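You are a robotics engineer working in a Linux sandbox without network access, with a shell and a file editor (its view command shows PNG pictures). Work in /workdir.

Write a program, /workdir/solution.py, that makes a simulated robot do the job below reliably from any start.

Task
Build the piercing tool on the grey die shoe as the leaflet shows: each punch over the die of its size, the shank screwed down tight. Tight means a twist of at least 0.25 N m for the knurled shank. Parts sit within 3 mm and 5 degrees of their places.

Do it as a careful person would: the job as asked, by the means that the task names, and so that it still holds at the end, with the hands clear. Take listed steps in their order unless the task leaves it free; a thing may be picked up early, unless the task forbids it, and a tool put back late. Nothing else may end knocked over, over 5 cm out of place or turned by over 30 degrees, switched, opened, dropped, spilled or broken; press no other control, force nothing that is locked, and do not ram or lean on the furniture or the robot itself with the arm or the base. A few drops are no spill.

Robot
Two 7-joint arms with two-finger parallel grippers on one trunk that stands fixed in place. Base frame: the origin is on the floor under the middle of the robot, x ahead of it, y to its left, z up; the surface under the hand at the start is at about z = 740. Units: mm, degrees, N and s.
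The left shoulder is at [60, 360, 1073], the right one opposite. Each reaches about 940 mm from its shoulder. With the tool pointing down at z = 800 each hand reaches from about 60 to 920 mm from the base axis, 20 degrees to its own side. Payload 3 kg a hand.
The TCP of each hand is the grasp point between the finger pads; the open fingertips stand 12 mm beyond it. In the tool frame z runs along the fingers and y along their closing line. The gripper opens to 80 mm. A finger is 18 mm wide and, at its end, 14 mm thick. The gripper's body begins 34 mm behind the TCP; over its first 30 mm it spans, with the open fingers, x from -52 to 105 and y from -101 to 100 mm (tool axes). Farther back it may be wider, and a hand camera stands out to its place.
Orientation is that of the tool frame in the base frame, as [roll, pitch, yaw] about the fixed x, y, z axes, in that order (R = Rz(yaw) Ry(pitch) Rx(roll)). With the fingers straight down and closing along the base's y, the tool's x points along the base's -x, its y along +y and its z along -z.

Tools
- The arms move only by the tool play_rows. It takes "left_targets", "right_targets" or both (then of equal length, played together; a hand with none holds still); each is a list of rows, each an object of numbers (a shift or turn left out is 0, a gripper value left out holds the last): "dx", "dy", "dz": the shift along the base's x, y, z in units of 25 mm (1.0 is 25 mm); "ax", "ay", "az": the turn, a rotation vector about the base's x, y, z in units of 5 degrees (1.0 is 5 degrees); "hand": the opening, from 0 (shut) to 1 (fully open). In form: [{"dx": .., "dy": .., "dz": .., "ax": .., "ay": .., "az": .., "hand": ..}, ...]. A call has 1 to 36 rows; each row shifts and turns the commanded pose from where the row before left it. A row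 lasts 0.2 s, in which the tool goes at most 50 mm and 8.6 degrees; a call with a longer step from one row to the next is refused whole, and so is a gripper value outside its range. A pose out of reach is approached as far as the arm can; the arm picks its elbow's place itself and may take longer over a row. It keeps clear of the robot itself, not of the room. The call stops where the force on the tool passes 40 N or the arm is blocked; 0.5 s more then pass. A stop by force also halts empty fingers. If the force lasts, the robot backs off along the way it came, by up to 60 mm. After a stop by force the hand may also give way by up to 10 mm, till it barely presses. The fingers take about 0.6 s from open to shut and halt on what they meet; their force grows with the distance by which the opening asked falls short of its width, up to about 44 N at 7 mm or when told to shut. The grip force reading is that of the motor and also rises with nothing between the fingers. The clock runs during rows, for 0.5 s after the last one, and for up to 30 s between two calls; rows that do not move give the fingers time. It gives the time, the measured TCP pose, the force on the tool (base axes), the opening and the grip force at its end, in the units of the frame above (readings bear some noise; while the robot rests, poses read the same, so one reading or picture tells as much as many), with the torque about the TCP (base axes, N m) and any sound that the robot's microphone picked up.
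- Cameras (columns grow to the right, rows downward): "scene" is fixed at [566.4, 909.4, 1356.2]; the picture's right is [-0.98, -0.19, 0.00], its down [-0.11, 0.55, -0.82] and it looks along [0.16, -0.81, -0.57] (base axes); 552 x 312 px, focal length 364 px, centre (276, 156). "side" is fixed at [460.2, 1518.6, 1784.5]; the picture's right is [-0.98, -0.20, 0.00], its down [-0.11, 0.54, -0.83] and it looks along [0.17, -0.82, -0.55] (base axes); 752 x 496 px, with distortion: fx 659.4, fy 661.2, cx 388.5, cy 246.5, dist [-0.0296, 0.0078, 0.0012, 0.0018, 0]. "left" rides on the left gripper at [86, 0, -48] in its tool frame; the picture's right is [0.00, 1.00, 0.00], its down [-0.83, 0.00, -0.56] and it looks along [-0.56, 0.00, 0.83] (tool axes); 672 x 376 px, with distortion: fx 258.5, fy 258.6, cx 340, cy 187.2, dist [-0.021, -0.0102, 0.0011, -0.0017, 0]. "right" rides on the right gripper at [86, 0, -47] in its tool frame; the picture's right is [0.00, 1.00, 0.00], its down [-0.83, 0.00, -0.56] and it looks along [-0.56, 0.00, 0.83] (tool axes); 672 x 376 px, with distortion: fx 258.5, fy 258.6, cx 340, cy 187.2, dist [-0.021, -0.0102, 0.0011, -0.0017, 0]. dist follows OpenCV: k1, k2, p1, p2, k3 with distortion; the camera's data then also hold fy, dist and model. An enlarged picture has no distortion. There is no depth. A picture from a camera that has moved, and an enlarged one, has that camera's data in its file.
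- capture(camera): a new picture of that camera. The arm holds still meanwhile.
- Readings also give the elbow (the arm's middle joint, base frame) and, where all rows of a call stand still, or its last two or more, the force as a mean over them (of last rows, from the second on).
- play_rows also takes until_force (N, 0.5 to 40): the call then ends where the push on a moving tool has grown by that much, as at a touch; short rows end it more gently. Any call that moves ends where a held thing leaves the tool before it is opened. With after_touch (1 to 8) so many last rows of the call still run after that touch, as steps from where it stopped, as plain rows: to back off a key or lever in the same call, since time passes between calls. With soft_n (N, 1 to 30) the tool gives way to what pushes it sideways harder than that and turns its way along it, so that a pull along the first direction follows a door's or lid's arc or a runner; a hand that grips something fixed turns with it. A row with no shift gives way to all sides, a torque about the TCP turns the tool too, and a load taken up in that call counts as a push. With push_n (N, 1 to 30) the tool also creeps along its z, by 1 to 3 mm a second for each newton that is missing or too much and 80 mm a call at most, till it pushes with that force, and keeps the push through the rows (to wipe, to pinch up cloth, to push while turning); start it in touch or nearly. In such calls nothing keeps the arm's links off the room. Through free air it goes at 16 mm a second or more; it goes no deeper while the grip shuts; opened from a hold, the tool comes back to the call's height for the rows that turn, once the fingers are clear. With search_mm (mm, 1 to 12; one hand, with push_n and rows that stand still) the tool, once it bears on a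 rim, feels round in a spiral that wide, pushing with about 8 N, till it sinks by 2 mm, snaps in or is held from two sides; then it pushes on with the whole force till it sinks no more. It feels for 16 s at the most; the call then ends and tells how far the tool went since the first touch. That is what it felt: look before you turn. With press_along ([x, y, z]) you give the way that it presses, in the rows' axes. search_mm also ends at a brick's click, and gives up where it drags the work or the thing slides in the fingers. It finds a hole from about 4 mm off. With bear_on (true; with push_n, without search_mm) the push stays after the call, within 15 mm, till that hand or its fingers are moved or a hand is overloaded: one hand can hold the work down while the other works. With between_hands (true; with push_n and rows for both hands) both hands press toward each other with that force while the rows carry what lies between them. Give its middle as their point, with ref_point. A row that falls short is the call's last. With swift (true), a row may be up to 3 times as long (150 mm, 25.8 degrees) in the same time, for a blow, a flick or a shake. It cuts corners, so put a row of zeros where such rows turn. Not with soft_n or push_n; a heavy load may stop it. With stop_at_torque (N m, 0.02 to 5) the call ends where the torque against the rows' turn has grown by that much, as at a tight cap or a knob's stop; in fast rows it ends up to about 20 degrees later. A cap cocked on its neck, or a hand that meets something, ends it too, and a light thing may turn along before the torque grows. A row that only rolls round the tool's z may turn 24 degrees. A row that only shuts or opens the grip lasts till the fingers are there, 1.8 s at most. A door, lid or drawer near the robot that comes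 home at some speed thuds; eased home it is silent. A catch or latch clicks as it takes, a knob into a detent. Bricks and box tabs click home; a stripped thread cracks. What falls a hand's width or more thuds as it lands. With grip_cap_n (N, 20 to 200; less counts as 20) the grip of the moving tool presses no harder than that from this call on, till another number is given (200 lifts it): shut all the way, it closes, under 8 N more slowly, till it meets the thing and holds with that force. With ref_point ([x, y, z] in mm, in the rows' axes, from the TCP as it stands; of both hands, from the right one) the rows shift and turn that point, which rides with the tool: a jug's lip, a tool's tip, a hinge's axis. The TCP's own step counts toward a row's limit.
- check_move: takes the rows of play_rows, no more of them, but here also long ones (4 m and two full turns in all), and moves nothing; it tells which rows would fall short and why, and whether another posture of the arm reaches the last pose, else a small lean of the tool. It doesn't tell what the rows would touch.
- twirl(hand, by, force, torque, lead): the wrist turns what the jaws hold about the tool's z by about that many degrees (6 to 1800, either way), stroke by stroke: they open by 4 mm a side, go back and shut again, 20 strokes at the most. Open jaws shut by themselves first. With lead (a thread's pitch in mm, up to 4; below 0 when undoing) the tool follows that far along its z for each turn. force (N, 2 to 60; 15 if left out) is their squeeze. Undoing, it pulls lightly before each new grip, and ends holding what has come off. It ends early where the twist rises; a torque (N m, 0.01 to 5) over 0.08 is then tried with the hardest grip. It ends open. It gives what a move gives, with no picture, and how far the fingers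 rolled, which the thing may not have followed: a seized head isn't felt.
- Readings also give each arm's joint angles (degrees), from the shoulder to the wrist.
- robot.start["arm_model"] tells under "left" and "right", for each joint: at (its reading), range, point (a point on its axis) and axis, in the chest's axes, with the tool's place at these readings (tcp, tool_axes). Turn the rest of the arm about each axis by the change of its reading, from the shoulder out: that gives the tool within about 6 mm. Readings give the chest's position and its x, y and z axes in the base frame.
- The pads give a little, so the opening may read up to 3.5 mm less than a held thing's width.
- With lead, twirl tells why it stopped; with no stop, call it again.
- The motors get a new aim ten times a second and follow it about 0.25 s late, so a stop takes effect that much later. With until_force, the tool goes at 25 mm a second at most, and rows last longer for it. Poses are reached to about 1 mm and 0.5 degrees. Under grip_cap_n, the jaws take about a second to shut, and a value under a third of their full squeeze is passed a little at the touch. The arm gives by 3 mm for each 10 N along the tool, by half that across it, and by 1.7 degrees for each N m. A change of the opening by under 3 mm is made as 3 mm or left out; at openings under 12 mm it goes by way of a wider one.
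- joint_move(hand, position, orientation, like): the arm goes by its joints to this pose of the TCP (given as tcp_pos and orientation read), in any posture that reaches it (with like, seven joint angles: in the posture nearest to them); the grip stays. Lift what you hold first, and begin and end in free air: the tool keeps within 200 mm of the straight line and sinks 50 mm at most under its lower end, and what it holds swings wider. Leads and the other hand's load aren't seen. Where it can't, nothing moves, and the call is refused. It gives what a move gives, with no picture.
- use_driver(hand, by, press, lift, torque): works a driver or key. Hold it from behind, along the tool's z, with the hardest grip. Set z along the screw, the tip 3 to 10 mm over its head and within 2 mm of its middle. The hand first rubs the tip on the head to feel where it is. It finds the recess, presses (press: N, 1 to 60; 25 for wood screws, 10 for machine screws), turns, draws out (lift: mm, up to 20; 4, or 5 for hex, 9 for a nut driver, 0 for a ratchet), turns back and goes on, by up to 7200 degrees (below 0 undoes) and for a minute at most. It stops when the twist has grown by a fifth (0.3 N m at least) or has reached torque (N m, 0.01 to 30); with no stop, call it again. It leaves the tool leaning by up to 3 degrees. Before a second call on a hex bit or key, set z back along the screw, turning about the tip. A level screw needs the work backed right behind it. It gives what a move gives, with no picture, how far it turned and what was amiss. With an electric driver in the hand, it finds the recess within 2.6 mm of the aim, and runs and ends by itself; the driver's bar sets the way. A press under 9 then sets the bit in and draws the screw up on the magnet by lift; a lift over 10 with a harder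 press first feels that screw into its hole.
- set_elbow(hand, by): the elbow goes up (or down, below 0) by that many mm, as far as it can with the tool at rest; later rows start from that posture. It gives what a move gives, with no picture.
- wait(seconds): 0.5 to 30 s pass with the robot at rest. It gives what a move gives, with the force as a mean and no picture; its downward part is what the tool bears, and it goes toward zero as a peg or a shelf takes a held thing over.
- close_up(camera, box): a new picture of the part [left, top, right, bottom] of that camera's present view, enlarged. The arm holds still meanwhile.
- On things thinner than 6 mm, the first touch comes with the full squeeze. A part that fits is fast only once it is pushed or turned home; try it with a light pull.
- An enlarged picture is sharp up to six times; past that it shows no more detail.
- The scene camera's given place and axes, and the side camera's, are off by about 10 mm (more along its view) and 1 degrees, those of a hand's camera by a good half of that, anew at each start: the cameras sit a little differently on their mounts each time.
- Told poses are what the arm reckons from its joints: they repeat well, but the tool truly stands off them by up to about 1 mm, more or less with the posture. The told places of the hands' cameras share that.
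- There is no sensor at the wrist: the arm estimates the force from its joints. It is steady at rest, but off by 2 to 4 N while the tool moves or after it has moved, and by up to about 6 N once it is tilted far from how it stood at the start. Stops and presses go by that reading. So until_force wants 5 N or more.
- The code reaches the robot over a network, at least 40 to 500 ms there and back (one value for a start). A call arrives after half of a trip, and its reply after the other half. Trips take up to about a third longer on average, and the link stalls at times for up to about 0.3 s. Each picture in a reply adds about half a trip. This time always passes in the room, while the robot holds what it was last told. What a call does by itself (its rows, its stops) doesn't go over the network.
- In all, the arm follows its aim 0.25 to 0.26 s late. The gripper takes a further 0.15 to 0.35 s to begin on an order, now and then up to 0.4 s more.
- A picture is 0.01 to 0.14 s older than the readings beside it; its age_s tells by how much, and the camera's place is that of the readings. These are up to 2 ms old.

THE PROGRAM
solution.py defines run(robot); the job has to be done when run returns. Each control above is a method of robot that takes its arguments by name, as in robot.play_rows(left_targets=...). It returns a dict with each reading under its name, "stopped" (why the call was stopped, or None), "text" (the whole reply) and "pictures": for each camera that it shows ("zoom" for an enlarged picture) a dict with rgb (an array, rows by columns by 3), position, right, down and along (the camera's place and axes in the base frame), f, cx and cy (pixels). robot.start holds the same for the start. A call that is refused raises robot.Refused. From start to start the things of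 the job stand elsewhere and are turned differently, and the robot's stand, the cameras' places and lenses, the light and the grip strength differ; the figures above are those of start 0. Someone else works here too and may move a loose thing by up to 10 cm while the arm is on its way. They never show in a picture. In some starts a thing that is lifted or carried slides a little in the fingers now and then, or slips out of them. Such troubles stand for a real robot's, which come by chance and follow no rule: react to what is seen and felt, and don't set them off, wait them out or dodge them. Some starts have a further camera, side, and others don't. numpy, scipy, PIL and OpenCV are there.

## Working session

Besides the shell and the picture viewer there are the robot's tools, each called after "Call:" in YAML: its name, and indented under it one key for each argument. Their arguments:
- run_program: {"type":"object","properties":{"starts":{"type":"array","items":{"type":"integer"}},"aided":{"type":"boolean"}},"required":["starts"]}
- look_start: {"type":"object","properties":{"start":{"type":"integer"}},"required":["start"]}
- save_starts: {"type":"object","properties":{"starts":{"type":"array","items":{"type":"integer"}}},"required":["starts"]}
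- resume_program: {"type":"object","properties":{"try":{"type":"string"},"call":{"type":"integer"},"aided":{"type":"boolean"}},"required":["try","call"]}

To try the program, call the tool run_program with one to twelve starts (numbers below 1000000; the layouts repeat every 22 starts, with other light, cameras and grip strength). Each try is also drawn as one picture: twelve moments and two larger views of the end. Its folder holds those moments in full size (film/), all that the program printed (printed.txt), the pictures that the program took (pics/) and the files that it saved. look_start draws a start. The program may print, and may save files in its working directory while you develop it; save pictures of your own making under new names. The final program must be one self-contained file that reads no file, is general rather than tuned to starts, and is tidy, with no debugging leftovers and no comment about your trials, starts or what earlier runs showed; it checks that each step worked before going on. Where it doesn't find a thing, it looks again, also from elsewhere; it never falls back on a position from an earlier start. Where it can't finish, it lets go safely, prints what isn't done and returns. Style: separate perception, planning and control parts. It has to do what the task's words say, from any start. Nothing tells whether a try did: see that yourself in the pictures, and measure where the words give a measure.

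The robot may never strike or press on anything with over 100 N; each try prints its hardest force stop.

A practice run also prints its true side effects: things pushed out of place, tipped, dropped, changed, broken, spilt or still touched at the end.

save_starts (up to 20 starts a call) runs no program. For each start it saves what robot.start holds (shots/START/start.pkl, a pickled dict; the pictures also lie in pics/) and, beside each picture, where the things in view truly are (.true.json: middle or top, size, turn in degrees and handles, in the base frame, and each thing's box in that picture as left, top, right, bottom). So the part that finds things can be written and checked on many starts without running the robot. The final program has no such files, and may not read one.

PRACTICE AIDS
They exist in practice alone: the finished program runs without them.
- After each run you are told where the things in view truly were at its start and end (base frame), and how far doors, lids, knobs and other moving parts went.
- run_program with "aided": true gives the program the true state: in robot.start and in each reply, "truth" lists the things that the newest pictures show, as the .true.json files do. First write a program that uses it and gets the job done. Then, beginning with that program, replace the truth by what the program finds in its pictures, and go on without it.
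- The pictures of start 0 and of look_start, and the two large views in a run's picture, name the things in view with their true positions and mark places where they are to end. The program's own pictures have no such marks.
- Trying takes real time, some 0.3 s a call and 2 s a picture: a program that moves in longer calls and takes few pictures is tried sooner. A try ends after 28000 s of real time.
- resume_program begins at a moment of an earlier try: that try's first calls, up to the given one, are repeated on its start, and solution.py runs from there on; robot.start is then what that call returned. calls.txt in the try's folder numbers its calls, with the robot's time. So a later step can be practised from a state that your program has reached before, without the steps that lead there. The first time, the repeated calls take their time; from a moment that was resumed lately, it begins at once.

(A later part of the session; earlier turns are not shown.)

Call:
run_program:
  starts: [66,67,68,69,70,71,72,73,74,75,76,77]

```text
start 66: the program ran to its end; ended at 686 s after 376 calls; force stops 0; side effects: none; picture: runs/047_start66/film.png
truly, at the start (base frame, mm): stripper plate middle [631.0, 409.0, 747.0], turned -70.0 degrees; top plate middle [730.0, 270.0, 748.0], turned -89.0 degrees; guide pillar middle [820.0, -60.0, 790.0], turned -90.0 degrees; small die button middle [712.0, 111.0, 748.0], turned -68.0 degrees; blue die spring middle [838.0, 308.0, 756.0], turned -67.0 degrees; small punch middle [820.0, -160.0, 777.0], turned -90.0 degrees; guide pillar middle [820.0, -110.0, 790.0], turned -90.0 degrees; large die button middle [723.0, -19.0, 748.0], turned -93.0 degrees; blue die spring middle [852.0, 361.0, 756.0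], turned -76.0 degrees; large punch middle [820.0, -210.0, 777.0], turned -90.0 degrees; knurled shank middle [700.0, -180.0, 772.0], turned -90.0 degrees
truly, at the end (base frame, mm): stripper plate middle [790.0, 130.0, 773.0], turned -90.0 degrees; top plate middle [730.0, 270.0, 748.0], turned -89.0 degrees; guide pillar middle [790.0, 180.0, 792.0], turned -71.0 degrees; blue die spring middle [863.0, 292.0, 755.0], turned -65.0 degrees; small punch middle [820.0, -160.0, 777.0], turned -90.0 degrees; guide pillar middle [790.0, 80.0, 792.0], turned -77.0 degrees; large die button middle [790.0, 115.0, 758.0], turned -83.0 degrees; blue die spring middle [789.0, 80.0, 796.0], turned -87.0 degrees; large punch middle [820.0, -210.0, 777.0], turned -90.0 degrees; knurled shank middle [700.0, -180.0, 772.0], turned -90.0 degrees
Trying again to fit the die spring: the left arm was stopped: stopped in row 7 (left hand): the held thing left the tool; the commanded pose is now the measured one.
Trying again to fit the die spring: the left arm was stopped: stopped in row 9 (left hand): the force on the tool changed by as much as was asked; the commanded pose now lies on the row's line, as far along as the tool got.
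Trying again to fit the die spring: the left arm was stopped: stopped in row 9 (left hand): the force on the tool changed by as much as was asked; the commanded pose now lies on the row's line, as far along as the tool got.
Trying again to fit the die spring: the left arm was stopped: stopped in row 9 (left hand): the force on the tool changed by as much as was asked; the commanded pose now lies on the row's line, as far along as the tool got.
Trying again to fit the die spring: the left arm was stopped: stopped in row 9 (left hand): the force on the tool changed by as much as was asked; the commanded pose now lies on the row's line, as far along as the tool got.
Trying again to fit the die spring: the left arm was stopped: stopped in row 8 (left hand): the force on the tool changed by as much as was asked; the commanded pose now lies on the row's line, as far along as the tool got.
Trying again to fit the die spring: the left arm was stopped: stopped in row 9 (left hand): the force on the tool changed by as much as was asked; the commanded pose now lies on the row's line, as far along as the tool got.
Trying again to fit the die spring: the left arm was stopped: stopped in row 9 (left hand): the force on the tool changed by as much as was asked; the commanded pose now lies on the row's line, as far along as the tool got.
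Stopped: the left arm was stopped: stopped in row 9 (left hand): the force on the tool changed by as much as was asked; the commanded pose now lies on the row's line, as far along as the tool got. Not done: fit the die spring, fit the top plate, fit the large punch, fit the small punch, fit the shank, tighten the shank.

start 67: the program ran to its end; ended at 818 s after 426 calls; force stops 0; side effects: none; picture: runs/047_start67/film.png
truly, at the start (base frame, mm): stripper plate middle [617.0, 305.0, 747.0], turned -89.0 degrees; top plate middle [690.0, 331.0, 748.0], turned -88.0 degrees; guide pillar middle [820.0, -60.0, 790.0], turned -90.0 degrees; small die button middle [627.0, -33.0, 748.0], turned -118.0 degrees; blue die spring middle [743.0, 226.0, 756.0], turned -111.0 degrees; small punch middle [820.0, -160.0, 777.0], turned -90.0 degrees; guide pillar middle [820.0, -110.0, 790.0], turned -90.0 degrees; large die button middle [676.0, 32.0, 748.0], turned -117.0 degrees; blue die spring middle [856.0, 269.0, 756.0], turned -112.0 degrees; large punch middle [820.0, -210.0, 777.0], turned -90.0 degrees; knurled shank middle [700.0, -180.0, 772.0], turned -90.0 degrees
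truly, at the end (base frame, mm): stripper plate middle [790.0, 129.0, 773.0], turned -91.0 degrees; top plate middle [790.0, 129.0, 820.0], turned -92.0 degrees; guide pillar middle [791.0, 179.0, 792.0], turned -69.0 degrees; small die button middle [790.0, 145.0, 758.0], turned -102.0 degrees; blue die spring middle [789.0, 80.0, 796.0], turned -91.0 degrees; small punch middle [791.0, 144.0, 804.0], turned -61.0 degrees; guide pillar middle [789.0, 79.0, 792.0], turned -76.0 degrees; large die button middle [790.0, 115.0, 758.0], turned -109.0 degrees; blue die spring middle [791.0, 179.0, 796.0], turned -127.0 degrees; large punch middle [789.0, 114.0, 804.0], turned -73.0 degrees; knurled shank middle [790.0, 129.0, 847.0], turned -21.0 degrees
The shank is tightened with 0.55 N m.
The piercing tool is built and its shank is tight.

start 68: the program ran to its end; ended at 805 s after 425 calls; force stops 0; side effects: none; picture: runs/047_start68/film.png
truly, at the start (base frame, mm): stripper plate middle [674.0, 290.0, 747.0], turned -78.0 degrees; top plate middle [778.0, 420.0, 748.0], turned -90.0 degrees; guide pillar middle [820.0, -60.0, 790.0], turned -90.0 degrees; small die button middle [702.0, -32.0, 748.0], turned -100.0 degrees; blue die spring middle [746.0, 230.0, 756.0], turned -112.0 degrees; small punch middle [820.0, -160.0, 777.0], turned -90.0 degrees; guide pillar middle [820.0, -110.0, 790.0], turned -90.0 degrees; large die button middle [639.0, -109.0, 748.0], turned -100.0 degrees; blue die spring middle [855.0, 374.0, 756.0], turned -75.0 degrees; large punch middle [820.0, -210.0, 777.0], turned -90.0 degrees; knurled shank middle [700.0, -180.0, 772.0], turned -90.0 degrees
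truly, at the end (base frame, mm): stripper plate middle [790.0, 130.0, 773.0], turned -91.0 degrees; top plate middle [790.0, 129.0, 820.0], turned -91.0 degrees; guide pillar middle [790.0, 180.0, 792.0], turned -67.0 degrees; small die button middle [790.0, 145.0, 758.0], turned -89.0 degrees; blue die spring middle [790.0, 80.0, 796.0], turned -105.0 degrees; small punch middle [791.0, 145.0, 804.0], turned -68.0 degrees; guide pillar middle [790.0, 80.0, 792.0], turned -79.0 degrees; large die button middle [790.0, 114.0, 758.0], turned -75.0 degrees; blue die spring middle [790.0, 180.0, 796.0], turned -85.0 degrees; large punch middle [790.0, 114.0, 804.0], turned -72.0 degrees; knurled shank middle [790.0, 129.0, 847.0], turned -28.0 degrees
The shank is tightened with 0.63 N m.
The piercing tool is built and its shank is tight.

start 69: the program ran to its end; ended at 897 s after 443 calls; force stops 0; side effects: none; picture: runs/047_start69/film.png
truly, at the start (base frame, mm): stripper plate middle [617.0, 345.0, 747.0], turned -68.0 degrees; top plate middle [729.0, 333.0, 748.0], turned -112.0 degrees; guide pillar middle [820.0, -60.0, 790.0], turned -90.0 degrees; small die button middle [721.0, 54.0, 748.0], turned -84.0 degrees; blue die spring middle [865.0, 316.0, 756.0], turned -56.0 degrees; small punch middle [820.0, -160.0, 777.0], turned -90.0 degrees; guide pillar middle [820.0, -110.0, 790.0], turned -90.0 degrees; large die button middle [698.0, -16.0, 748.0], turned -90.0 degrees; blue die spring middle [824.0, 434.0, 756.0], turned -64.0 degrees; large punch middle [820.0, -210.0, 777.0], turned -90.0 degrees; knurled shank middle [700.0, -180.0, 772.0], turned -90.0 degrees
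truly, at the end (base frame, mm): stripper plate middle [790.0, 129.0, 773.0], turned -91.0 degrees; top plate middle [790.0, 130.0, 820.0], turned -92.0 degrees; guide pillar middle [791.0, 180.0, 792.0], turned -76.0 degrees; small die button middle [790.0, 145.0, 758.0], turned -89.0 degrees; blue die spring middle [791.0, 180.0, 796.0], turned -65.0 degrees; small punch middle [791.0, 145.0, 804.0], turned -62.0 degrees; guide pillar middle [789.0, 80.0, 792.0], turned -78.0 degrees; large die button middle [790.0, 115.0, 758.0], turned -79.0 degrees; blue die spring middle [789.0, 79.0, 796.0], turned -91.0 degrees; large punch middle [789.0, 114.0, 804.0], turned -78.0 degrees; knurled shank middle [790.0, 130.0, 847.0], turned -29.0 degrees
The shank is tightened with 0.43 N m.
The piercing tool is built and its shank is tight.

start 70: the program ran to its end; ended at 916 s after 496 calls; force stops 0; side effects: none; picture: runs/047_start70/film.png
truly, at the start (base frame, mm): stripper plate middle [671.0, 413.0, 747.0], turned -111.0 degrees; top plate middle [766.0, 323.0, 748.0], turned -89.0 degrees; guide pillar middle [820.0, -60.0, 790.0], turned -90.0 degrees; small die button middle [631.0, 78.0, 748.0], turned -90.0 degrees; blue die spring middle [847.0, 303.0, 756.0], turned -108.0 degrees; small punch middle [820.0, -160.0, 777.0], turned -90.0 degrees; guide pillar middle [820.0, -110.0, 790.0], turned -90.0 degrees; large die button middle [724.0, 27.0, 748.0], turned -95.0 degrees; blue die spring middle [857.0, 429.0, 756.0], turned -112.0 degrees; large punch middle [820.0, -210.0, 777.0], turned -90.0 degrees; knurled shank middle [700.0, -180.0, 772.0], turned -90.0 degrees
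truly, at the end (base frame, mm): stripper plate middle [790.0, 130.0, 773.0], turned -91.0 degrees; top plate middle [790.0, 130.0, 820.0], turned -92.0 degrees; guide pillar middle [791.0, 180.0, 792.0], turned -76.0 degrees; small die button middle [790.0, 145.0, 758.0], turned -83.0 degrees; blue die spring middle [789.0, 80.0, 796.0], turned -130.0 degrees; small punch middle [790.0, 145.0, 804.0], turned -63.0 degrees; guide pillar middle [789.0, 80.0, 792.0], turned -76.0 degrees; large die button middle [790.0, 115.0, 758.0], turned -108.0 degrees; blue die spring middle [791.0, 180.0, 796.0], turned 18.0 degrees; large punch middle [789.0, 115.0, 804.0], turned -59.0 degrees; knurled shank middle [790.0, 130.0, 847.0], turned -20.0 degrees
Trying again to fit the stripper plate: the left arm was stopped: stopped in row 8 (left hand): the held thing left the tool; the commanded pose is now the measured one.
Trying again to fit the die spring: the left arm was stopped: stopped in row 7 (left hand): the held thing left the tool; the commanded pose is now the measured one.
Trying again to fit the top plate: the left arm was stopped: stopped in row 5 (left hand): the held thing left the tool; the commanded pose is now the measured one.
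Trying again to fit the shank: the left arm was stopped: stopped in row 4 (left hand): the held thing left the tool; the commanded pose is now the measured one.
The shank is tightened with 0.50 N m.
The piercing tool is built and its shank is tight.

start 71: the program ran to its end; ended at 949 s after 491 calls; force stops 1, the hardest at 114 N; side effects: none; picture: runs/047_start71/film.png
truly, at the start (base frame, mm): stripper plate middle [675.0, 410.0, 747.0], turned -80.0 degrees; top plate middle [702.0, 250.0, 748.0], turned -57.0 degrees; guide pillar middle [820.0, -60.0, 790.0], turned -90.0 degrees; small die button middle [613.0, -23.0, 748.0], turned -102.0 degrees; blue die spring middle [827.0, 318.0, 756.0], turned -75.0 degrees; small punch middle [820.0, -160.0, 777.0], turned -90.0 degrees; guide pillar middle [820.0, -110.0, 790.0], turned -90.0 degrees; large die button middle [585.0, 22.0, 748.0], turned -96.0 degrees; blue die spring middle [750.0, 441.0, 756.0], turned -112.0 degrees; large punch middle [820.0, -210.0, 777.0], turned -90.0 degrees; knurled shank middle [700.0, -180.0, 772.0], turned -90.0 degrees
truly, at the end (base frame, mm): stripper plate middle [790.0, 130.0, 773.0], turned -91.0 degrees; top plate middle [790.0, 130.0, 820.0], turned -92.0 degrees; guide pillar middle [791.0, 180.0, 792.0], turned -62.0 degrees; small die button middle [790.0, 145.0, 758.0], turned -68.0 degrees; blue die spring middle [791.0, 180.0, 796.0], turned -80.0 degrees; small punch middle [791.0, 145.0, 804.0], turned -63.0 degrees; guide pillar middle [789.0, 79.0, 792.0], turned -76.0 degrees; large die button middle [790.0, 115.0, 758.0], turned -70.0 degrees; blue die spring middle [789.0, 80.0, 796.0], turned -133.0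 degrees; large punch middle [789.0, 115.0, 804.0], turned -73.0 degrees; knurled shank middle [790.0, 130.0, 847.0], turned -27.0 degrees
Aiming again: the guide pillar does not find its way in.
Aiming again: the guide pillar is stuck on its way in.
Aiming again: the guide pillar is stuck on its way in.
Trying again to fit the guide pillar: the left arm fell short by 9 mm and 1 degrees.
The shank is tightened with 0.44 N m.
The piercing tool is built and its shank is tight.

start 72: the program ran to its end; ended at 837 s after 460 calls; force stops 0; side effects: none; picture: runs/047_start72/film.png
truly, at the start (base frame, mm): stripper plate middle [670.0, 391.0, 747.0], turned -71.0 degrees; top plate middle [771.0, 313.0, 748.0], turned -90.0 degrees; guide pillar middle [820.0, -60.0, 790.0], turned -90.0 degrees; small die button middle [663.0, -87.0, 748.0], turned -124.0 degrees; blue die spring middle [845.0, 270.0, 756.0], turned -54.0 degrees; small punch middle [820.0, -160.0, 777.0], turned -90.0 degrees; guide pillar middle [820.0, -110.0, 790.0], turned -90.0 degrees; large die button middle [770.0, -109.0, 748.0], turned -116.0 degrees; blue die spring middle [840.0, 454.0, 756.0], turned -72.0 degrees; large punch middle [820.0, -210.0, 777.0], turned -90.0 degrees; knurled shank middle [700.0, -180.0, 772.0], turned -90.0 degrees
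truly, at the end (base frame, mm): stripper plate middle [790.0, 130.0, 773.0], turned -91.0 degrees; top plate middle [790.0, 130.0, 820.0], turned -92.0 degrees; guide pillar middle [791.0, 180.0, 792.0], turned -71.0 degrees; blue die spring middle [791.0, 180.0, 796.0], turned -78.0 degrees; small punch middle [791.0, 145.0, 804.0], turned -62.0 degrees; guide pillar middle [789.0, 80.0, 792.0], turned -79.0 degrees; large die button middle [790.0, 115.0, 758.0], turned -94.0 degrees; blue die spring middle [789.0, 80.0, 796.0], turned -99.0 degrees; large punch middle [789.0, 115.0, 804.0], turned -79.0 degrees; knurled shank middle [790.0, 130.0, 847.0], turned -28.0 degrees
Trying again to fit the top plate: the left arm was stopped: stopped in row 4 (left hand): the held thing left the tool; the commanded pose is now the measured one.
The shank is tightened with 0.55 N m.
The piercing tool is built and its shank is tight.

start 73: the program ran to its end; ended at 846 s after 445 calls; force stops 0; side effects: none; picture: runs/047_start73/film.png
truly, at the start (base frame, mm): stripper plate middle [654.0, 273.0, 747.0], turned -89.0 degrees; top plate middle [769.0, 418.0, 748.0], turned -109.0 degrees; guide pillar middle [820.0, -60.0, 790.0], turned -90.0 degrees; small die button middle [765.0, -25.0, 748.0], turned -101.0 degrees; blue die spring middle [814.0, 276.0, 756.0], turned -100.0 degrees; small punch middle [820.0, -160.0, 777.0], turned -90.0 degrees; guide pillar middle [820.0, -110.0, 790.0], turned -90.0 degrees; large die button middle [667.0, -67.0, 748.0], turned -93.0 degrees; blue die spring middle [862.0, 381.0, 756.0], turned -74.0 degrees; large punch middle [820.0, -210.0, 777.0], turned -90.0 degrees; knurled shank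 middle [700.0, -180.0, 772.0], turned -90.0 degrees
truly, at the end (base frame, mm): stripper plate middle [790.0, 130.0, 773.0], turned -91.0 degrees; top plate middle [790.0, 130.0, 820.0], turned -92.0 degrees; guide pillar middle [791.0, 180.0, 792.0], turned -74.0 degrees; small die button middle [790.0, 145.0, 758.0], turned -114.0 degrees; blue die spring middle [789.0, 80.0, 796.0], turned -144.0 degrees; small punch middle [791.0, 145.0, 804.0], turned -83.0 degrees; guide pillar middle [789.0, 80.0, 792.0], turned -76.0 degrees; large die button middle [790.0, 115.0, 758.0], turned -78.0 degrees; blue die spring middle [791.0, 180.0, 796.0], turned -84.0 degrees; large punch middle [789.0, 115.0, 804.0], turned -75.0 degrees; knurled shank middle [790.0, 130.0, 847.0], turned -31.0 degrees
The shank is tightened with 0.66 N m.
The piercing tool is built and its shank is tight.

start 74: the program ran to its end; ended at 904 s after 507 calls; force stops 0; side effects: none; picture: runs/047_start74/film.png
truly, at the start (base frame, mm): stripper plate middle [614.0, 370.0, 747.0], turned -79.0 degrees; top plate middle [724.0, 372.0, 748.0], turned -109.0 degrees; guide pillar middle [820.0, -60.0, 790.0], turned -90.0 degrees; small die button middle [692.0, -57.0, 748.0], turned -83.0 degrees; blue die spring middle [866.0, 316.0, 756.0], turned -71.0 degrees; small punch middle [820.0, -160.0, 777.0], turned -90.0 degrees; guide pillar middle [820.0, -110.0, 790.0], turned -90.0 degrees; large die button middle [601.0, 58.0, 748.0], turned -80.0 degrees; blue die spring middle [825.0, 429.0, 756.0], turned -84.0 degrees; large punch middle [820.0, -210.0, 777.0], turned -90.0 degrees; knurled shank middle [700.0, -180.0, 772.0], turned -90.0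 degrees
truly, at the end (base frame, mm): stripper plate middle [790.0, 130.0, 773.0], turned -91.0 degrees; top plate middle [790.0, 130.0, 820.0], turned -92.0 degrees; guide pillar middle [791.0, 180.0, 792.0], turned -73.0 degrees; small die button middle [790.0, 145.0, 758.0], turned -73.0 degrees; blue die spring middle [789.0, 79.0, 796.0], turned -70.0 degrees; small punch middle [791.0, 145.0, 804.0], turned -65.0 degrees; guide pillar middle [789.0, 80.0, 792.0], turned -81.0 degrees; large die button middle [790.0, 114.0, 758.0], turned -71.0 degrees; blue die spring middle [791.0, 180.0, 796.0], turned -105.0 degrees; large punch middle [790.0, 115.0, 804.0], turned -75.0 degrees; knurled shank middle [790.0, 130.0, 847.0], turned -33.0 degrees
Trying again to fit the die spring: the left arm was stopped: stopped in row 6 (left hand): the held thing left the tool; the commanded pose is now the measured one.
Trying again to fit the die spring: the left arm was stopped: stopped in row 5 (left hand): the held thing left the tool; the commanded pose is now the measured one.
The shank is tightened with 0.65 N m.
The piercing tool is built and its shank is tight.

start 75: the program ran to its end; ended at 828 s after 433 calls; force stops 0; side effects: none; picture: runs/047_start75/film.png
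truly, at the start (base frame, mm): stripper plate middle [599.0, 324.0, 747.0], turned -91.0 degrees; top plate middle [739.0, 289.0, 748.0], turned -122.0 degrees; guide pillar middle [820.0, -60.0, 790.0], turned -90.0 degrees; small die button middle [710.0, 85.0, 748.0], turned -101.0 degrees; blue die spring middle [853.0, 305.0, 756.0], turned -126.0 degrees; small punch middle [820.0, -160.0, 777.0], turned -90.0 degrees; guide pillar middle [820.0, -110.0, 790.0], turned -90.0 degrees; large die button middle [737.0, -8.0, 748.0], turned -59.0 degrees; blue die spring middle [800.0, 429.0, 756.0], turned -64.0 degrees; large punch middle [820.0, -210.0, 777.0], turned -90.0 degrees; knurled shank middle [700.0, -180.0, 772.0], turned -90.0 degrees
truly, at the end (base frame, mm): stripper plate middle [790.0, 130.0, 773.0], turned -91.0 degrees; top plate middle [790.0, 130.0, 820.0], turned -92.0 degrees; guide pillar middle [791.0, 180.0, 792.0], turned -74.0 degrees; small die button middle [790.0, 145.0, 758.0], turned -98.0 degrees; blue die spring middle [791.0, 180.0, 796.0], turned -143.0 degrees; small punch middle [791.0, 145.0, 804.0], turned -62.0 degrees; guide pillar middle [789.0, 80.0, 792.0], turned -77.0 degrees; large die button middle [790.0, 115.0, 758.0], turned -50.0 degrees; blue die spring middle [789.0, 80.0, 796.0], turned -95.0 degrees; large punch middle [789.0, 115.0, 804.0], turned -75.0 degrees; knurled shank middle [790.0, 130.0, 847.0], turned -16.0 degrees
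The shank is tightened with 0.50 N m.
The piercing tool is built and its shank is tight.

start 76: the program ran to its end; ended at 746 s after 443 calls; force stops 0; side effects: none; picture: runs/047_start76/film.png
truly, at the start (base frame, mm): stripper plate middle [655.0, 422.0, 747.0], turned -83.0 degrees; top plate middle [631.0, 231.0, 748.0], turned -105.0 degrees; guide pillar middle [820.0, -60.0, 790.0], turned -90.0 degrees; small die button middle [747.0, -44.0, 748.0], turned -75.0 degrees; blue die spring middle [748.0, 264.0, 756.0], turned -72.0 degrees; small punch middle [820.0, -160.0, 777.0], turned -90.0 degrees; guide pillar middle [820.0, -110.0, 790.0], turned -90.0 degrees; large die button middle [639.0, -126.0, 748.0], turned -110.0 degrees; blue die spring middle [775.0, 433.0, 756.0], turned -108.0 degrees; large punch middle [820.0, -210.0, 777.0], turned -90.0 degrees; knurled shank middle [700.0, -180.0, 772.0], turned -90.0 degrees
truly, at the end (base frame, mm): stripper plate middle [790.0, 130.0, 773.0], turned -91.0 degrees; top plate middle [790.0, 130.0, 820.0], turned -92.0 degrees; guide pillar middle [791.0, 180.0, 792.0], turned -75.0 degrees; small die button middle [790.0, 145.0, 758.0], turned -105.0 degrees; blue die spring middle [791.0, 180.0, 796.0], turned -85.0 degrees; small punch middle [791.0, 145.0, 804.0], turned -67.0 degrees; guide pillar middle [789.0, 80.0, 792.0], turned -78.0 degrees; large die button middle [790.0, 115.0, 758.0], turned -89.0 degrees; blue die spring middle [789.0, 79.0, 796.0], turned -137.0 degrees; large punch middle [790.0, 115.0, 804.0], turned -75.0 degrees; knurled shank middle [790.0, 130.0, 847.0], turned -30.0 degrees
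The shank is tightened with 0.65 N m.
The piercing tool is built and its shank is tight.

start 77: the program ran to its end; ended at 869 s after 448 calls; force stops 0; side effects: none; picture: runs/047_start77/film.png
truly, at the start (base frame, mm): stripper plate middle [632.0, 352.0, 747.0], turned -91.0 degrees; top plate middle [750.0, 369.0, 748.0], turned -110.0 degrees; guide pillar middle [820.0, -60.0, 790.0], turned -90.0 degrees; small die button middle [707.0, 56.0, 748.0], turned -70.0 degrees; blue die spring middle [853.0, 318.0, 756.0], turned -69.0 degrees; small punch middle [820.0, -160.0, 777.0], turned -90.0 degrees; guide pillar middle [820.0, -110.0, 790.0], turned -90.0 degrees; large die button middle [598.0, -2.0, 748.0], turned -104.0 degrees; blue die spring middle [862.0, 389.0, 756.0], turned -109.0 degrees; large punch middle [820.0, -210.0, 777.0], turned -90.0 degrees; knurled shank middle [700.0, -180.0, 772.0], turned -90.0 degrees
truly, at the end (base frame, mm): stripper plate middle [790.0, 130.0, 773.0], turned -91.0 degrees; top plate middle [790.0, 130.0, 820.0], turned -92.0 degrees; guide pillar middle [791.0, 180.0, 792.0], turned -73.0 degrees; small die button middle [790.0, 145.0, 758.0], turned -65.0 degrees; blue die spring middle [789.0, 80.0, 796.0], turned -106.0 degrees; small punch middle [791.0, 145.0, 804.0], turned -59.0 degrees; guide pillar middle [789.0, 80.0, 792.0], turned -76.0 degrees; large die button middle [790.0, 115.0, 758.0], turned -90.0 degrees; blue die spring middle [791.0, 180.0, 796.0], turned -123.0 degrees; large punch middle [789.0, 115.0, 804.0], turned -80.0 degrees; knurled shank middle [790.0, 130.0, 847.0], turned -37.0 degrees
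The shank is tightened with 0.58 N m.
The piercing tool is built and its shank is tight.
```

```bash
cd /workdir; grep -n "Trying" runs/047_start66/log.txt | cut -c1-60; n=$(grep -n "Trying" runs/047_start66/log.txt | head -1 | cut -d: -f1); sed -n "$((n-8)),$((n+50))p" runs/047_start66/log.txt | cut -c1-220
```

```text
244:Trying again to fit the die spring: the left arm was sto
275:Trying again to fit the die spring: the left arm was sto
293:Trying again to fit the die spring: the left arm was sto
311:Trying again to fit the die spring: the left arm was sto
329:Trying again to fit the die spring: the left arm was sto
347:Trying again to fit the die spring: the left arm was sto
362:Trying again to fit the die spring: the left arm was sto
377:Trying again to fit the die spring: the left arm was sto
 408.9 #232   travel l [839.9 308.4 794. ] h36 t0.2 r-0.1 F[ 0.   0.7 -0.5] w42.6 [ 7 66 -6 55  7 59 37]
 408.9 #233   fit die spring 0.59 n166 [838.5  308.39 740.54] d[-0.89 -0.28  0.42] y0.1 l0.5
 411.5 #235   settle l [838.9 308.3 794.4] h36 t-0.1 r0.0 F[ 0.3  0.3 -0.3] w42.6 off [ 0.28 -0.38  0.29]
 413.6 #236   settle l [838.7 308.9 768.2] h36 t-0.1 r0.0 F[0.5 0.1 0.7] w42.6 off [0.08 0.22 0.09]
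 416.6 #237   grip l [838.7 308.9 768.3] h36 t-0.1 r0.0 F[0.3 0.2 0.4] w27.8 38.7 M [0.08 0.09 0.06]
 416.6 #238   fit die spring 0.56 n128 [838.57 308.92 740.44] d[-0.05  0.24  0.33] y0.1 l0.2
 416.6 #238   took l [838.7 308.9 768.3] h36 t-0.1 r0.0 F[0.3 0.2 0.4] w27.8 grip 38.7 held [-0.29  0.34 28.21]
 418.6 #240   ! ['heard: thud', 'stopped in row 7 (left hand): the held thing left the tool; the commanded pose is now the measured one']
Trying again to fit the die spring: the left arm was stopped: stopped in row 7 (left hand): the held thing left the tool; the commanded pose is now the measured one.
 422.6 #241   travel l [ 699.6  225.2 1000.3] h0 t-0.3 r0.0 F[1.5 1.2 0.1] w79.5 [ 13  22  -1 100   0  58  12]
 422.6 #244   lead ['0.71 [864.38 292.31 754.49] b25 l90', '0.71 [864.38 292.31 754.48] b25 l90']
 422.6 #244   lead die spring 0.71 n0 [849.87 285.57 754.4 ] d[0. 0. 0.] y25.9 l89.7
 422.6 #245   lead ['0.28 [858.8  289.76 756.05] b94 l3', '0.25 [852.89 287.17 756.32] b113 l3']
 422.6 #245   lead die spring 0.28 n0 [858.87 288.79 740.08] d[0. 0. 0.] y-0.2 l3.5
 427.6 #246   travel l [852.  319.1 843.8] h-65 t-11.9 r-0.1 F[ 0.1  0.1 -1.7] w79.5 [ -7  60  13  61   0  54 -66]
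 427.6 #247   follow apart 55 0.52 [863.7  292.15 755.03] b25 l90 
 427.6 #247   follow die spring 0.52 n0 [849.2  285.4  754.99] d[-0.67 -0.17  0.59] y40.4 l89.9
 427.6 #247 RECOVER die spring 0.00 [863.7  292.15 754.31] b25 l90
 427.6 #247 PLAN die spring left cost 22 twist -10 tilt 0 at [853.16 361.82 768.11] w28.5 lean 0 
 433.4 #248   travel l [853.  361.3 794.3] h-10 t0.4 r0.2 F[ 0.7 -0.1 -0.7] w42.6 [  1  71  -2  46   2  64 -10]
 433.4 #249   fit die spring 0.59 n166 [852.66 361.84 740.16] d[-0.5   0.02  0.04] y0.0 l0.2
 438.0 #253   settle l [853.2 362.1 794.1] h-10 t-0.1 r0.0 F[-0.5 -0.1  0.1] w42.6 off [ 0.37  0.2  -0.01]
 440.1 #254   settle l [852.6 361.9 768. ] h-10 t-0.1 r0.0 F[ 0.8 -0.1  0.4] w42.6 off [-0.23  0.   -0.11]
 443.0 #255   grip l [852.6 361.9 768. ] h-10 t-0.1 r0.0 F[0.8 0.  0.3] w27.8 38.2 M [ 0.04 -0.04 -0.03]
 443.0 #256   fit die spring 0.60 n128 [852.52 361.73 740.62] d[-0.31 -0.17  0.51] y0.0 l0.2
 443.0 #256   took l [852.6 361.9 768. ] h-10 t-0.1 r0.0 F[0.8 0.  0.3] w27.8 grip 38.2 held [-1.01  0.28 27.99]
 449.0 #258   travel l [789.2  80.2 879.3] h-20 t0.2 r0.0 F[ 0.7 -0.5 -1.4] w27.8 [20 58  2 58 -2 65  2]
 449.0 #259   held die spring 0.55 n129 [789.55  79.87 851.  ] d[-0.46  0.05  0.04] y-10.7 l0.6
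 450.6 #260   settle l [789.8  80.  868.1] h-20 t-0.3 r-0.1 F[ 1.   0.3 -0.1] w27.8 off [-0.   -0.2  -0.46]
 452.7 #261   push 6 l [790.   80.1 850.4] h-20 t-0.3 r-0.1 F[ 0.4 -0.7  0.1] w27.8
 455.1 #262   lower l [789.4  80.4 811.5] h-20 t-0.3 r-0.1 F[ 1.3  0.8 -0.9] w27.8
 457.2 #263   push 6 l [790.7  79.7 808.1] h-20 t-0.5 r0.0 F[-1.3  1.1  6.3] w27.8
 459.3 #264   push 1 l [789.9  80.3 808. ] h-20 t-0.4 r-0.1 F[ 1.1 -0.2  1.5] w27.8
 464.5 #268   fit die spring 0.61 n140 [789.21  80.7  780.78] d[-1.38  0.59  0.67] y-90.0 l0.2
 464.5 #268 PLAN die spring left cost 83 twist -150 tilt 44 at [860.08 290.47 756.5 ] w28.5 lean 90 STOPOVER [692.59 486.13 747.21] lean 30
 471.6 #269   travel l [859.1 290.5 793.3] h-155 t44.0 r-0.4 F[-1.4  0.1 -1.2] w42.9 [ 13  60 -13  78 -64  15 -86]
 471.6 #270   fit die spring 0.62 n151 [878.09 298.89 755.34] d[-0.12 -0.02  1.03] y-154.1 l90.0
 473.2 #271   settle l [859.8 290.2 793.5] h-155 t44.3 r0.1 F[-0.8 -0.7 -1.4] w42.9 off [ 0.01 -0.2   0.12]
 473.2 #272   ! ["stopped in row 9 (left hand): the force on the tool changed by as much as was asked; the commanded pose now lies on the row's line, as far along as the tool got"]
Trying again to fit the die spring: the left arm was stopped: stopped in row 9 (left hand): the force on the tool changed by as much as was asked; the commanded pose now lies on the row's line, as far along as the tool g
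 484.7 #275   travel l [ 700.4  299.7 1000.7] h0 t-0.2 r-0.0 F[ 1.   0.1 -1.1] w80.0 [ 11  20  -6 102   2  58   4]
 484.7 #278   lead ['0.71 [864.63 291.96 754.55] b23 l93', '0.68 [864.72 291.9  754.27] b25 l90']
 484.7 #278   lead die spring 0.71 n0 [849.95 285.66 755.48] d[0. 0. 0.] y-151.2 l93.3
 484.7 #279   lead ['0.67 [864.66 291.83 754.18] b-155 l90', '0.37 [860.39 289.91 754.29] b-156 l89']
 484.7 #279   lead die spring 0.67 n0 [879.18 298.54 754.26] d[0. 0. 0.] y24.8 l90.3
 493.1 #280   travel l [843.7 295.  845.5] h175 t20.2 r0.0 F[-0.5  0.7  0.1] w80.0 [ -13   53   22   82  -31   30 -163]
 493.1 #281   follow apart 57 0.56 [863.98 292.07 755.07] b25 l90 
 493.1 #281   follow die spring 0.56 n0 [849.47 285.34 754.97] d[-0.48 -0.32 -0.5 ] y53.8 l89.7
 496.4 #282   travel l [841.2 293.2 845.3] h175 t20.2 r0.0 F[-0.7  1.  -0.6] w80.0 [ -13   53   22   82  -32   30 -162]
 496.4 #283   follow apart 50 0.57 [863.86 291.96 755.07] b-155 l90 
 496.4 #283   follow die spring 0.57 n0 [878.39 298.67 755.11] d[-0.79  0.13  0.85] y78.1 l90.1
 496.4 #283 RECOVER die spring 0.00 [863.86 291.96 754.31] b-155 l90
 496.4 #283 PLAN die spring left cost 83 twist -150 tilt 44 at [860.23 290.29 756.5 ] w28.5 lean 90 STOPOVER [692.59 486.13 747.21] lean 30
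 501.7 #284   travel l [860.8 290.4 793.1] h-155 t43.9 r0.0 F[-0.4 -1.  -1.2] w42.9 [ 20  61 -22  79 -49  10 -93]
 501.7 #285   fit die spring 0.62 n152 [878.24 299.02 754.95] d[-0.15  0.36  0.64] y-155.9 l90.0
 503.2 #286   settle l [859.6 290.3 794.1] h-156 t43.9 r0.0 F[-0.2 -0.2 -0.9] w42.9 off [-0.36 -0.32  0.72]
 503.2 #287   ! ["stopped in row 9 (left hand): the force on the tool changed by as much as was asked; the commanded pose now lies on the row's line, as far along as the tool got"]
Trying again to fit the die spring: the left arm was stopped: stopped in row 9 (left hand): the force on the tool changed by as much as was asked; the commanded pose now lies on the row's line, as far along as the tool g
 514.9 #290   travel l [ 701.1  299.9 1000.2] h0 t0.1 r-0.3 F[ 0.4 -0.9 -2.3] w80.0 [ 22  21 -19 102   8  58   0]
```

```bash
cd /workdir && n=$(grep -n "Aiming" runs/047_start71/log.txt | head -1 | cut -d: -f1); sed -n "$((n-16)),$((n+75))p" runs/047_start71/log.txt | cut -c1-230
```

```text
 283.8 #153   fit small die button 0.73 n88 [790.51 144.76 749.54] d[ 0.24 -0.23 -0.52] y-89.9 l0.1
 283.8 #153 PLAN guide pillar left cost 26 twist -180 tilt 28 at [820.8  -59.04 824.06] w16 lean 0 
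 291.6 #154   travel l [820.7 -59.3 860.6] h151 t27.8 r0.3 F[ 0.   2.2 -2.5] w30.1 [  13   70   29   53  -39   36 -165]
 291.6 #155   fit guide pillar 0.64 n141 [820.4  -60.18 744.76] d[-0.41 -1.13  0.7 ] y-89.9 l0.2
 294.3 #157   settle l [820.1 -60.5 860.6] h151 t28.1 r-0.2 F[-0.7  2.2 -1.5] w30.1 off [-0.11 -0.34 -0.28]
 298.0 #159   settle l [820.3 -60.  824.1] h151 t28.1 r-0.2 F[ 1.6  0.3 -1.7] w30.1 off [0.09 0.16 0.04]
 300.6 #160   grip l [820.3 -60.  824.2] h151 t28.1 r-0.1 F[ 1.4  0.2 -1.5] w15.8 24.5 M [0.   0.21 0.03]
 300.6 #161   fit guide pillar 0.54 n92 [820.76 -59.72 744.48] d[0.55 0.44 0.42] y-89.9 l0.2
 300.6 #161   took l [820.3 -60.  824.2] h151 t28.1 r-0.1 F[ 1.4  0.2 -1.5] w15.8 grip 24.5 held [-37.66   0.47  70.97]
 306.7 #163   travel l [790.  180.2 859.3] h170 t28.1 r-0.0 F[ 2.3  1.9 -3.5] w15.2 [  -7   46   21   96  -46   17 -143]
 306.7 #164   held guide pillar 0.60 n125 [790.29 179.85 778.42] d[ 0.37 -0.4  -0.48] y-70.9 l0.5
 306.7 #165   guide die shoe 0.57 n394 [790.09 129.48 739.77] d[-0.22 -0.52 -0.29] y-90.0 l0.2
 308.8 #166   settle l [790.2 179.4 849.1] h170 t28.0 r-0.8 F[ 0.4  0.3 -3.4] w15.2 off [ 0.23 -0.22 -0.28]
 310.9 #167   push 6 l [790.7 179.4 846.5] h170 t28.2 r-0.9 F[0.5 2.3 4.6] w15.2
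 310.9 #168   ! ['the left tool went since the first touch: [-2.1, -0.3, -0.9]', 'stopped in row 4 (left hand): it sank and bears again, or is held from two sides; the commanded pose is now the measured one']
 318.2 #168   FEEL l [788.5 179.3 845.8] h170 t28.4 r-0.8 F[ 0.4  0.2 -2.6] w15.2 stopped in row 4 (left hand): it sank and bears again, or is held from two sides; the commanded pose is now the measured one
Aiming again: the guide pillar does not find its way in.
 322.4 #170   travel l [789.6 179.9 858.6] h170 t28.1 r-0.5 F[ 0.6  0.6 -2.7] w15.2 [  -6   46   20   96  -47   17 -142]
 322.4 #171   held guide pillar 0.61 n124 [790.67 179.84 778.  ] d[ 0.61 -0.37  0.2 ] y-70.8 l0.7
 322.4 #172   guide die shoe 0.60 n381 [790.36 129.35 739.67] d[ 0.05 -0.65 -0.39] y-89.9 l0.2
 326.6 #175   settle l [790.  179.5 849.5] h170 t27.2 r-0.9 F[ 1.5  0.5 -3.3] w15.2 off [-0.09  0.02  0.31]
 328.8 #176   push 6 l [790.1 179.2 845.1] h170 t27.4 r-0.9 F[0.9 1.4 5.3] w15.2
 328.8 #177   ! ["stopped in row 5 (left hand): the force on the tool changed by as much as was asked; the commanded pose now lies on the row's line, as far along as the tool got"]
 330.6 #177   lower l [790.9 178.9 844.2] h170 t27.6 r-0.8 F[-0.1  0.9 -2.1] w15.2
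 332.7 #178   push 6 l [791.  179.1 843.3] h170 t27.3 r-0.8 F[-0.8  1.6  5.7] w15.2
 332.7 #179   ! ["stopped in row 5 (left hand): the force on the tool changed by as much as was asked; the commanded pose now lies on the row's line, as far along as the tool got"]
 334.4 #179   lower l [791.  179.2 843.2] h170 t27.6 r-0.7 F[ 1.8  1.6 -1.3] w15.2
 336.6 #180   push 12 l [790.7 178.8 843.2] h170 t27.7 r-1.1 F[-0.4  1.9 10.3] w15.2
Aiming again: the guide pillar is stuck on its way in.
 341.9 #182   travel l [819.7 -60.5 856.9] h150 t27.6 r-1.0 F[ 0.9  1.1 -2.9] w15.2 [  13   71   31   52  -41   37 -164]
 341.9 #183   held guide pillar 0.43 n129 [820.67 -60.85 774.9 ] d[ 0.22 -0.73 -1.42] y-90.8 l0.5
 341.9 #184   guide rack 0.82 n202 [ 820.28 -135.13  740.65] d[ 0.   -0.94  0.59] y-89.8 l0.1
 345.0 #186   settle l [819.8 -61.  848.1] h150 t27.1 r-1.2 F[ 0.   1.4 -2.9] w15.2 off [ 0.3  -0.01 -0.51]
 347.2 #187   push 6 l [820.7 -60.9 841.3] h150 t27.1 r-1.1 F[1.5 1.  3.7] w15.2
 347.2 #188   ! ["stopped in row 5 (left hand): the force on the tool changed by as much as was asked; the commanded pose now lies on the row's line, as far along as the tool got"]
 349.0 #188   lower l [820.5 -61.4 841.2] h150 t26.9 r-1.2 F[ 0.9  1.8 -2.3] w15.2
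 351.1 #189   push 6 l [820.6 -61.2 841.2] h150 t26.8 r-1.1 F[1.4 1.2 4.2] w15.2
 351.1 #190   ! ["stopped in row 5 (left hand): the force on the tool changed by as much as was asked; the commanded pose now lies on the row's line, as far along as the tool got"]
 352.9 #190   lower l [819.6 -61.3 841. ] h150 t27.0 r-1.5 F[ 1.5  1.6 -3. ] w15.2
 355.0 #191   push 12 l [820.7 -61.6 840.8] h150 t27.3 r-1.3 F[ 1.5  2.  11.4] w15.2
Aiming again: the guide pillar is stuck on its way in.
 356.5 #193   ! ["stopped in row 4 (left hand): the force on the tool changed by as much as was asked; the commanded pose now lies on the row's line, as far along as the tool got"]
 358.0 #193   lower l [819.  -61.5 840.8] h150 t26.6 r-1.2 F[ 0.3  0.8 -3.3] w15.2
Trying again to fit the guide pillar: the left arm fell short by 9 mm and 1 degrees.
 368.9 #196   travel l [680.9 520.8 999.9] h15 t-0.2 r-0.0 F[ 0.1  0.8 -2.7] w23.1 [ -7  20  -8 103   3  58  -2]
 372.8 #197   travel r [802.9 -82.5 898.4] h51 t-12.0 r-0.2 F[-0.6 -0.1  0.9] w80.1 [ 22  51  -4  70  12  50 -38]
 376.5 #199   travel r [797.7 -43.1 898.3] h-39 t-12.2 r-0.1 F[-1.1 -1.4  0.2] w80.1 [ 40  61 -27  56  14  62  60]
 376.5 #200   in hole [ 0.15 -0.07  0.51]
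 376.5 #200   hole guide pillar 0.65 n147 [821.06 -59.46 744.47] d[0.85 0.71 0.41] y-89.9 l0.8
 376.5 #200   hole guide pillar 0.48 n147 [820.89 -60.72 744.53] d[ 0.68 -0.55  0.47] y-89.9 l0.6
 376.5 #200 RECOVER guide pillar 0.00 [820.14 -60.21 790.06] b174 l0
 376.5 #200 PLAN guide pillar left cost 26 twist -180 tilt 28 at [820.14 -60.21 824.06] w16 lean 0 
 381.9 #201   travel r [ 680.6 -520.1 1000.1] h-14 t-0.1 r0.4 F[0.1 0.7 2.2] w80.1 [ 14  23 -32 102  15  59  -9]
 389.2 #202   travel l [818.9 -61.4 860.5] h151 t27.9 r-0.1 F[ 1.4  1.5 -1.3] w30.1 [  12   70   31   53  -42   36 -163]
 389.2 #203   fit guide pillar 0.64 n140 [820.05 -60.06 744.89] d[-0.08  0.15  0.83] y174.2 l0.1
 390.8 #204   settle l [819.3 -59.8 860.8] h151 t28.0 r-0.1 F[ 0.6  0.  -1.3] w30.1 off [-0.5   0.17 -0.08]
 393.3 #205   settle l [820.2 -59.7 824.3] h151 t28.0 r-0.2 F[-0.3  0.3 -1.5] w30.1 off [0.4  0.27 0.24]
 395.9 #206   grip l [820.9 -60.1 824.3] h151 t28.0 r0.1 F[ 0.4 -1.4 -2.7] w15.6 25.1 M [-0.26  0.09  0.08]
 395.9 #207   fit guide pillar 0.53 n84 [820.17 -59.65 744.49] d[0.37 0.32 0.44] y174.2 l0.1
 395.9 #207   took l [820.9 -60.1 824.3] h151 t28.0 r0.1 F[ 0.4 -1.4 -2.7] w15.6 grip 25.1 held [-38.73   0.15  70.84]
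 402.0 #209   travel l [790.8 180.6 858.7] h170 t27.9 r0.1 F[ 0.1  2.1 -1.9] w15.6 [  -7   46   21   96  -46   17 -143]
 402.0 #210   held guide pillar 0.82 n122 [790.18 180.5  777.68] d[ 0.34 -0.22  0.05] y-166.2 l0.1
 402.0 #211   guide die shoe 0.59 n387 [790.28 129.44 739.71] d[-0.04 -0.56 -0.35] y-89.8 l0.2
 407.4 #215   settle l [791.4 179.6 848.9] h170 t27.9 r0.1 F[ 0.4  0.6 -2.9] w15.6 off [ 0.39  0.14 -0.33]
 409.6 #216   push 6 l [791.5 179.4 826.4] h170 t27.7 r-0.2 F[ 1.1  0.7 -0.3] w15.6
 411.8 #217   push 1 l [791.5 179.4 826.5] h170 t27.7 r-0.2 F[ 1.1  0.7 -0.7] w15.6
 417.4 #221   fit guide pillar 0.72 n135 [790.33 179.97 746.77] d[ 0.14 -0.02  0.71] y-89.9 l0.1
 417.4 #221 PLAN guide pillar right cost 21 twist -180 tilt 22 at [ 820.89 -109.25  824.06] w16 lean 0 
 424.9 #222   travel l [679.5 521.5 998.7] h14 t0.0 r-0.0 F[ 0.2  0.6 -0.8] w51.7 [ -9  20  -6 103   2  58  -2]
 431.9 #223   travel r [ 820.9 -108.5  860.5] h-162 t22.3 r-0.1 F[-0.8  0.5 -1.2] w30.1 [   7   52   14   80  -19   28 -169]
 431.9 #224   fit guide pillar 0.56 n142 [ 820.26 -110.31  745.08] d[-0.62 -1.06  1.03] y-89.9 l0.2
 433.4 #225   settle r [ 819.9 -110.6  861.4] h-162 t21.9 r-0.0 F[-0.2  0.3 -1.9] w30.1 off [-0.03 -0.25  0.84]
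 436.0 #226   settle r [ 820.4 -110.4  823.9] h-162 t21.8 r-0.0 F[-0.9  0.1 -0.2] w30.1 off [ 0.47 -0.05 -0.16]
 438.8 #227   grip r [ 820.4 -110.4  824. ] h-162 t21.9 r-0.0 F[-0.7  0.1  2.3] w15.8 24.4 M [ 0.1  -0.02 -0.04]
 438.8 #228   fit guide pillar 0.58 n96 [ 820.21 -110.41  744.87] d[ 0.28 -0.06  0.81] y-89.9 l0.1
 438.8 #228   took r [ 820.4 -110.4  824. ] h-162 t21.9 r-0.0 F[-0.7  0.1  2.3] w15.8 grip 24.4 held [-30.37   0.31  73.86]
 444.7 #230   travel r [792.1  80.5 857.9] h-150 t22.0 r0.1 F[-2.  -1.2 -0.9] w15.8 [  21   66   18   54  -24   40 -169]
 444.7 #231   held guide pillar 0.78 n131 [792.97  80.7  778.12] d[1.   0.35 0.17] y-78.2 l0.8
 444.7 #232   guide die shoe 0.65 n374 [790.38 130.09 739.87] d[ 0.07  0.1  -0.19] y-89.9 l0.4
 449.0 #235   settle r [790.7  80.1 848.3] h-150 t21.5 r-0.5 F[-1.2 -1.3 -0.7] w15.8 off [-0.18 -0.21  0.05]
 451.1 #236   push 6 r [791.3  81.  837.8] h-151 t20.7 r0.3 F[ 0.6 -1.5  0.1] w15.8
 452.9 #237   lower r [790.9  79.5 828.7] h-150 t21.5 r-0.6 F[-0.4 -0.3 -1. ] w15.8
 455.1 #238   push 6 r [790.7  79.3 826. ] h-150 t21.7 r-0.5 F[-0.3 -0.5  4.2] w15.8
 457.2 #239   push 1 r [790.8  79.2 826.4] h-150 t21.5 r-0.6 F[-0.3 -0.1 -1. ] w15.8
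 462.5 #243   fit guide pillar 0.72 n131 [790.44  79.63 746.65] d[ 0.01 -0.36  0.59] y-89.9 l0.1
 462.5 #243 PLAN stripper plate left cost 16 twist -86 tilt 0 at [672.03 424.47 757.06] w44 lean 0 
 470.3 #244   travel r [ 679.3 -520.4  999.3] h-14 t-0.1 r0.0 F[ 1.4  0.  -0.3] w51.9 [  8  21 -25 103  11  58  -7]
 474.5 #245   travel l [672.  424.2 775.8] h-80 t-0.0 r-0.1 F[ 1.3  0.5 -0.7] w57.6 [-14  38   8 111  -9  31 -80]
 474.5 #246   fit stripper plate 0.59 n322 [674.76 410.86 740.09] d[0.21 0.16 0.03] y-79.8 l0.1
 474.5 #246   settle l [672.  424.2 775.8] h-80 t-0.0 r-0.1 F[ 1.3  0.5 -0.7] w57.6 off [-0.28 -0.41 -0.56]
 476.7 #247   settle l [672.6 424.4 757. ] h-80 t-0.0 r-0.1 F[-0.6  0.8 -0.8] w57.6 off [ 0.32 -0.21 -0.06]
 479.9 #248   grip l [672.2 424.4 757.1] h-80 t-0.0 r-0.1 F[-2.9 -0.4  0.4] w43.8 25.3 M [ 0.03 -0.11  0.04]
```

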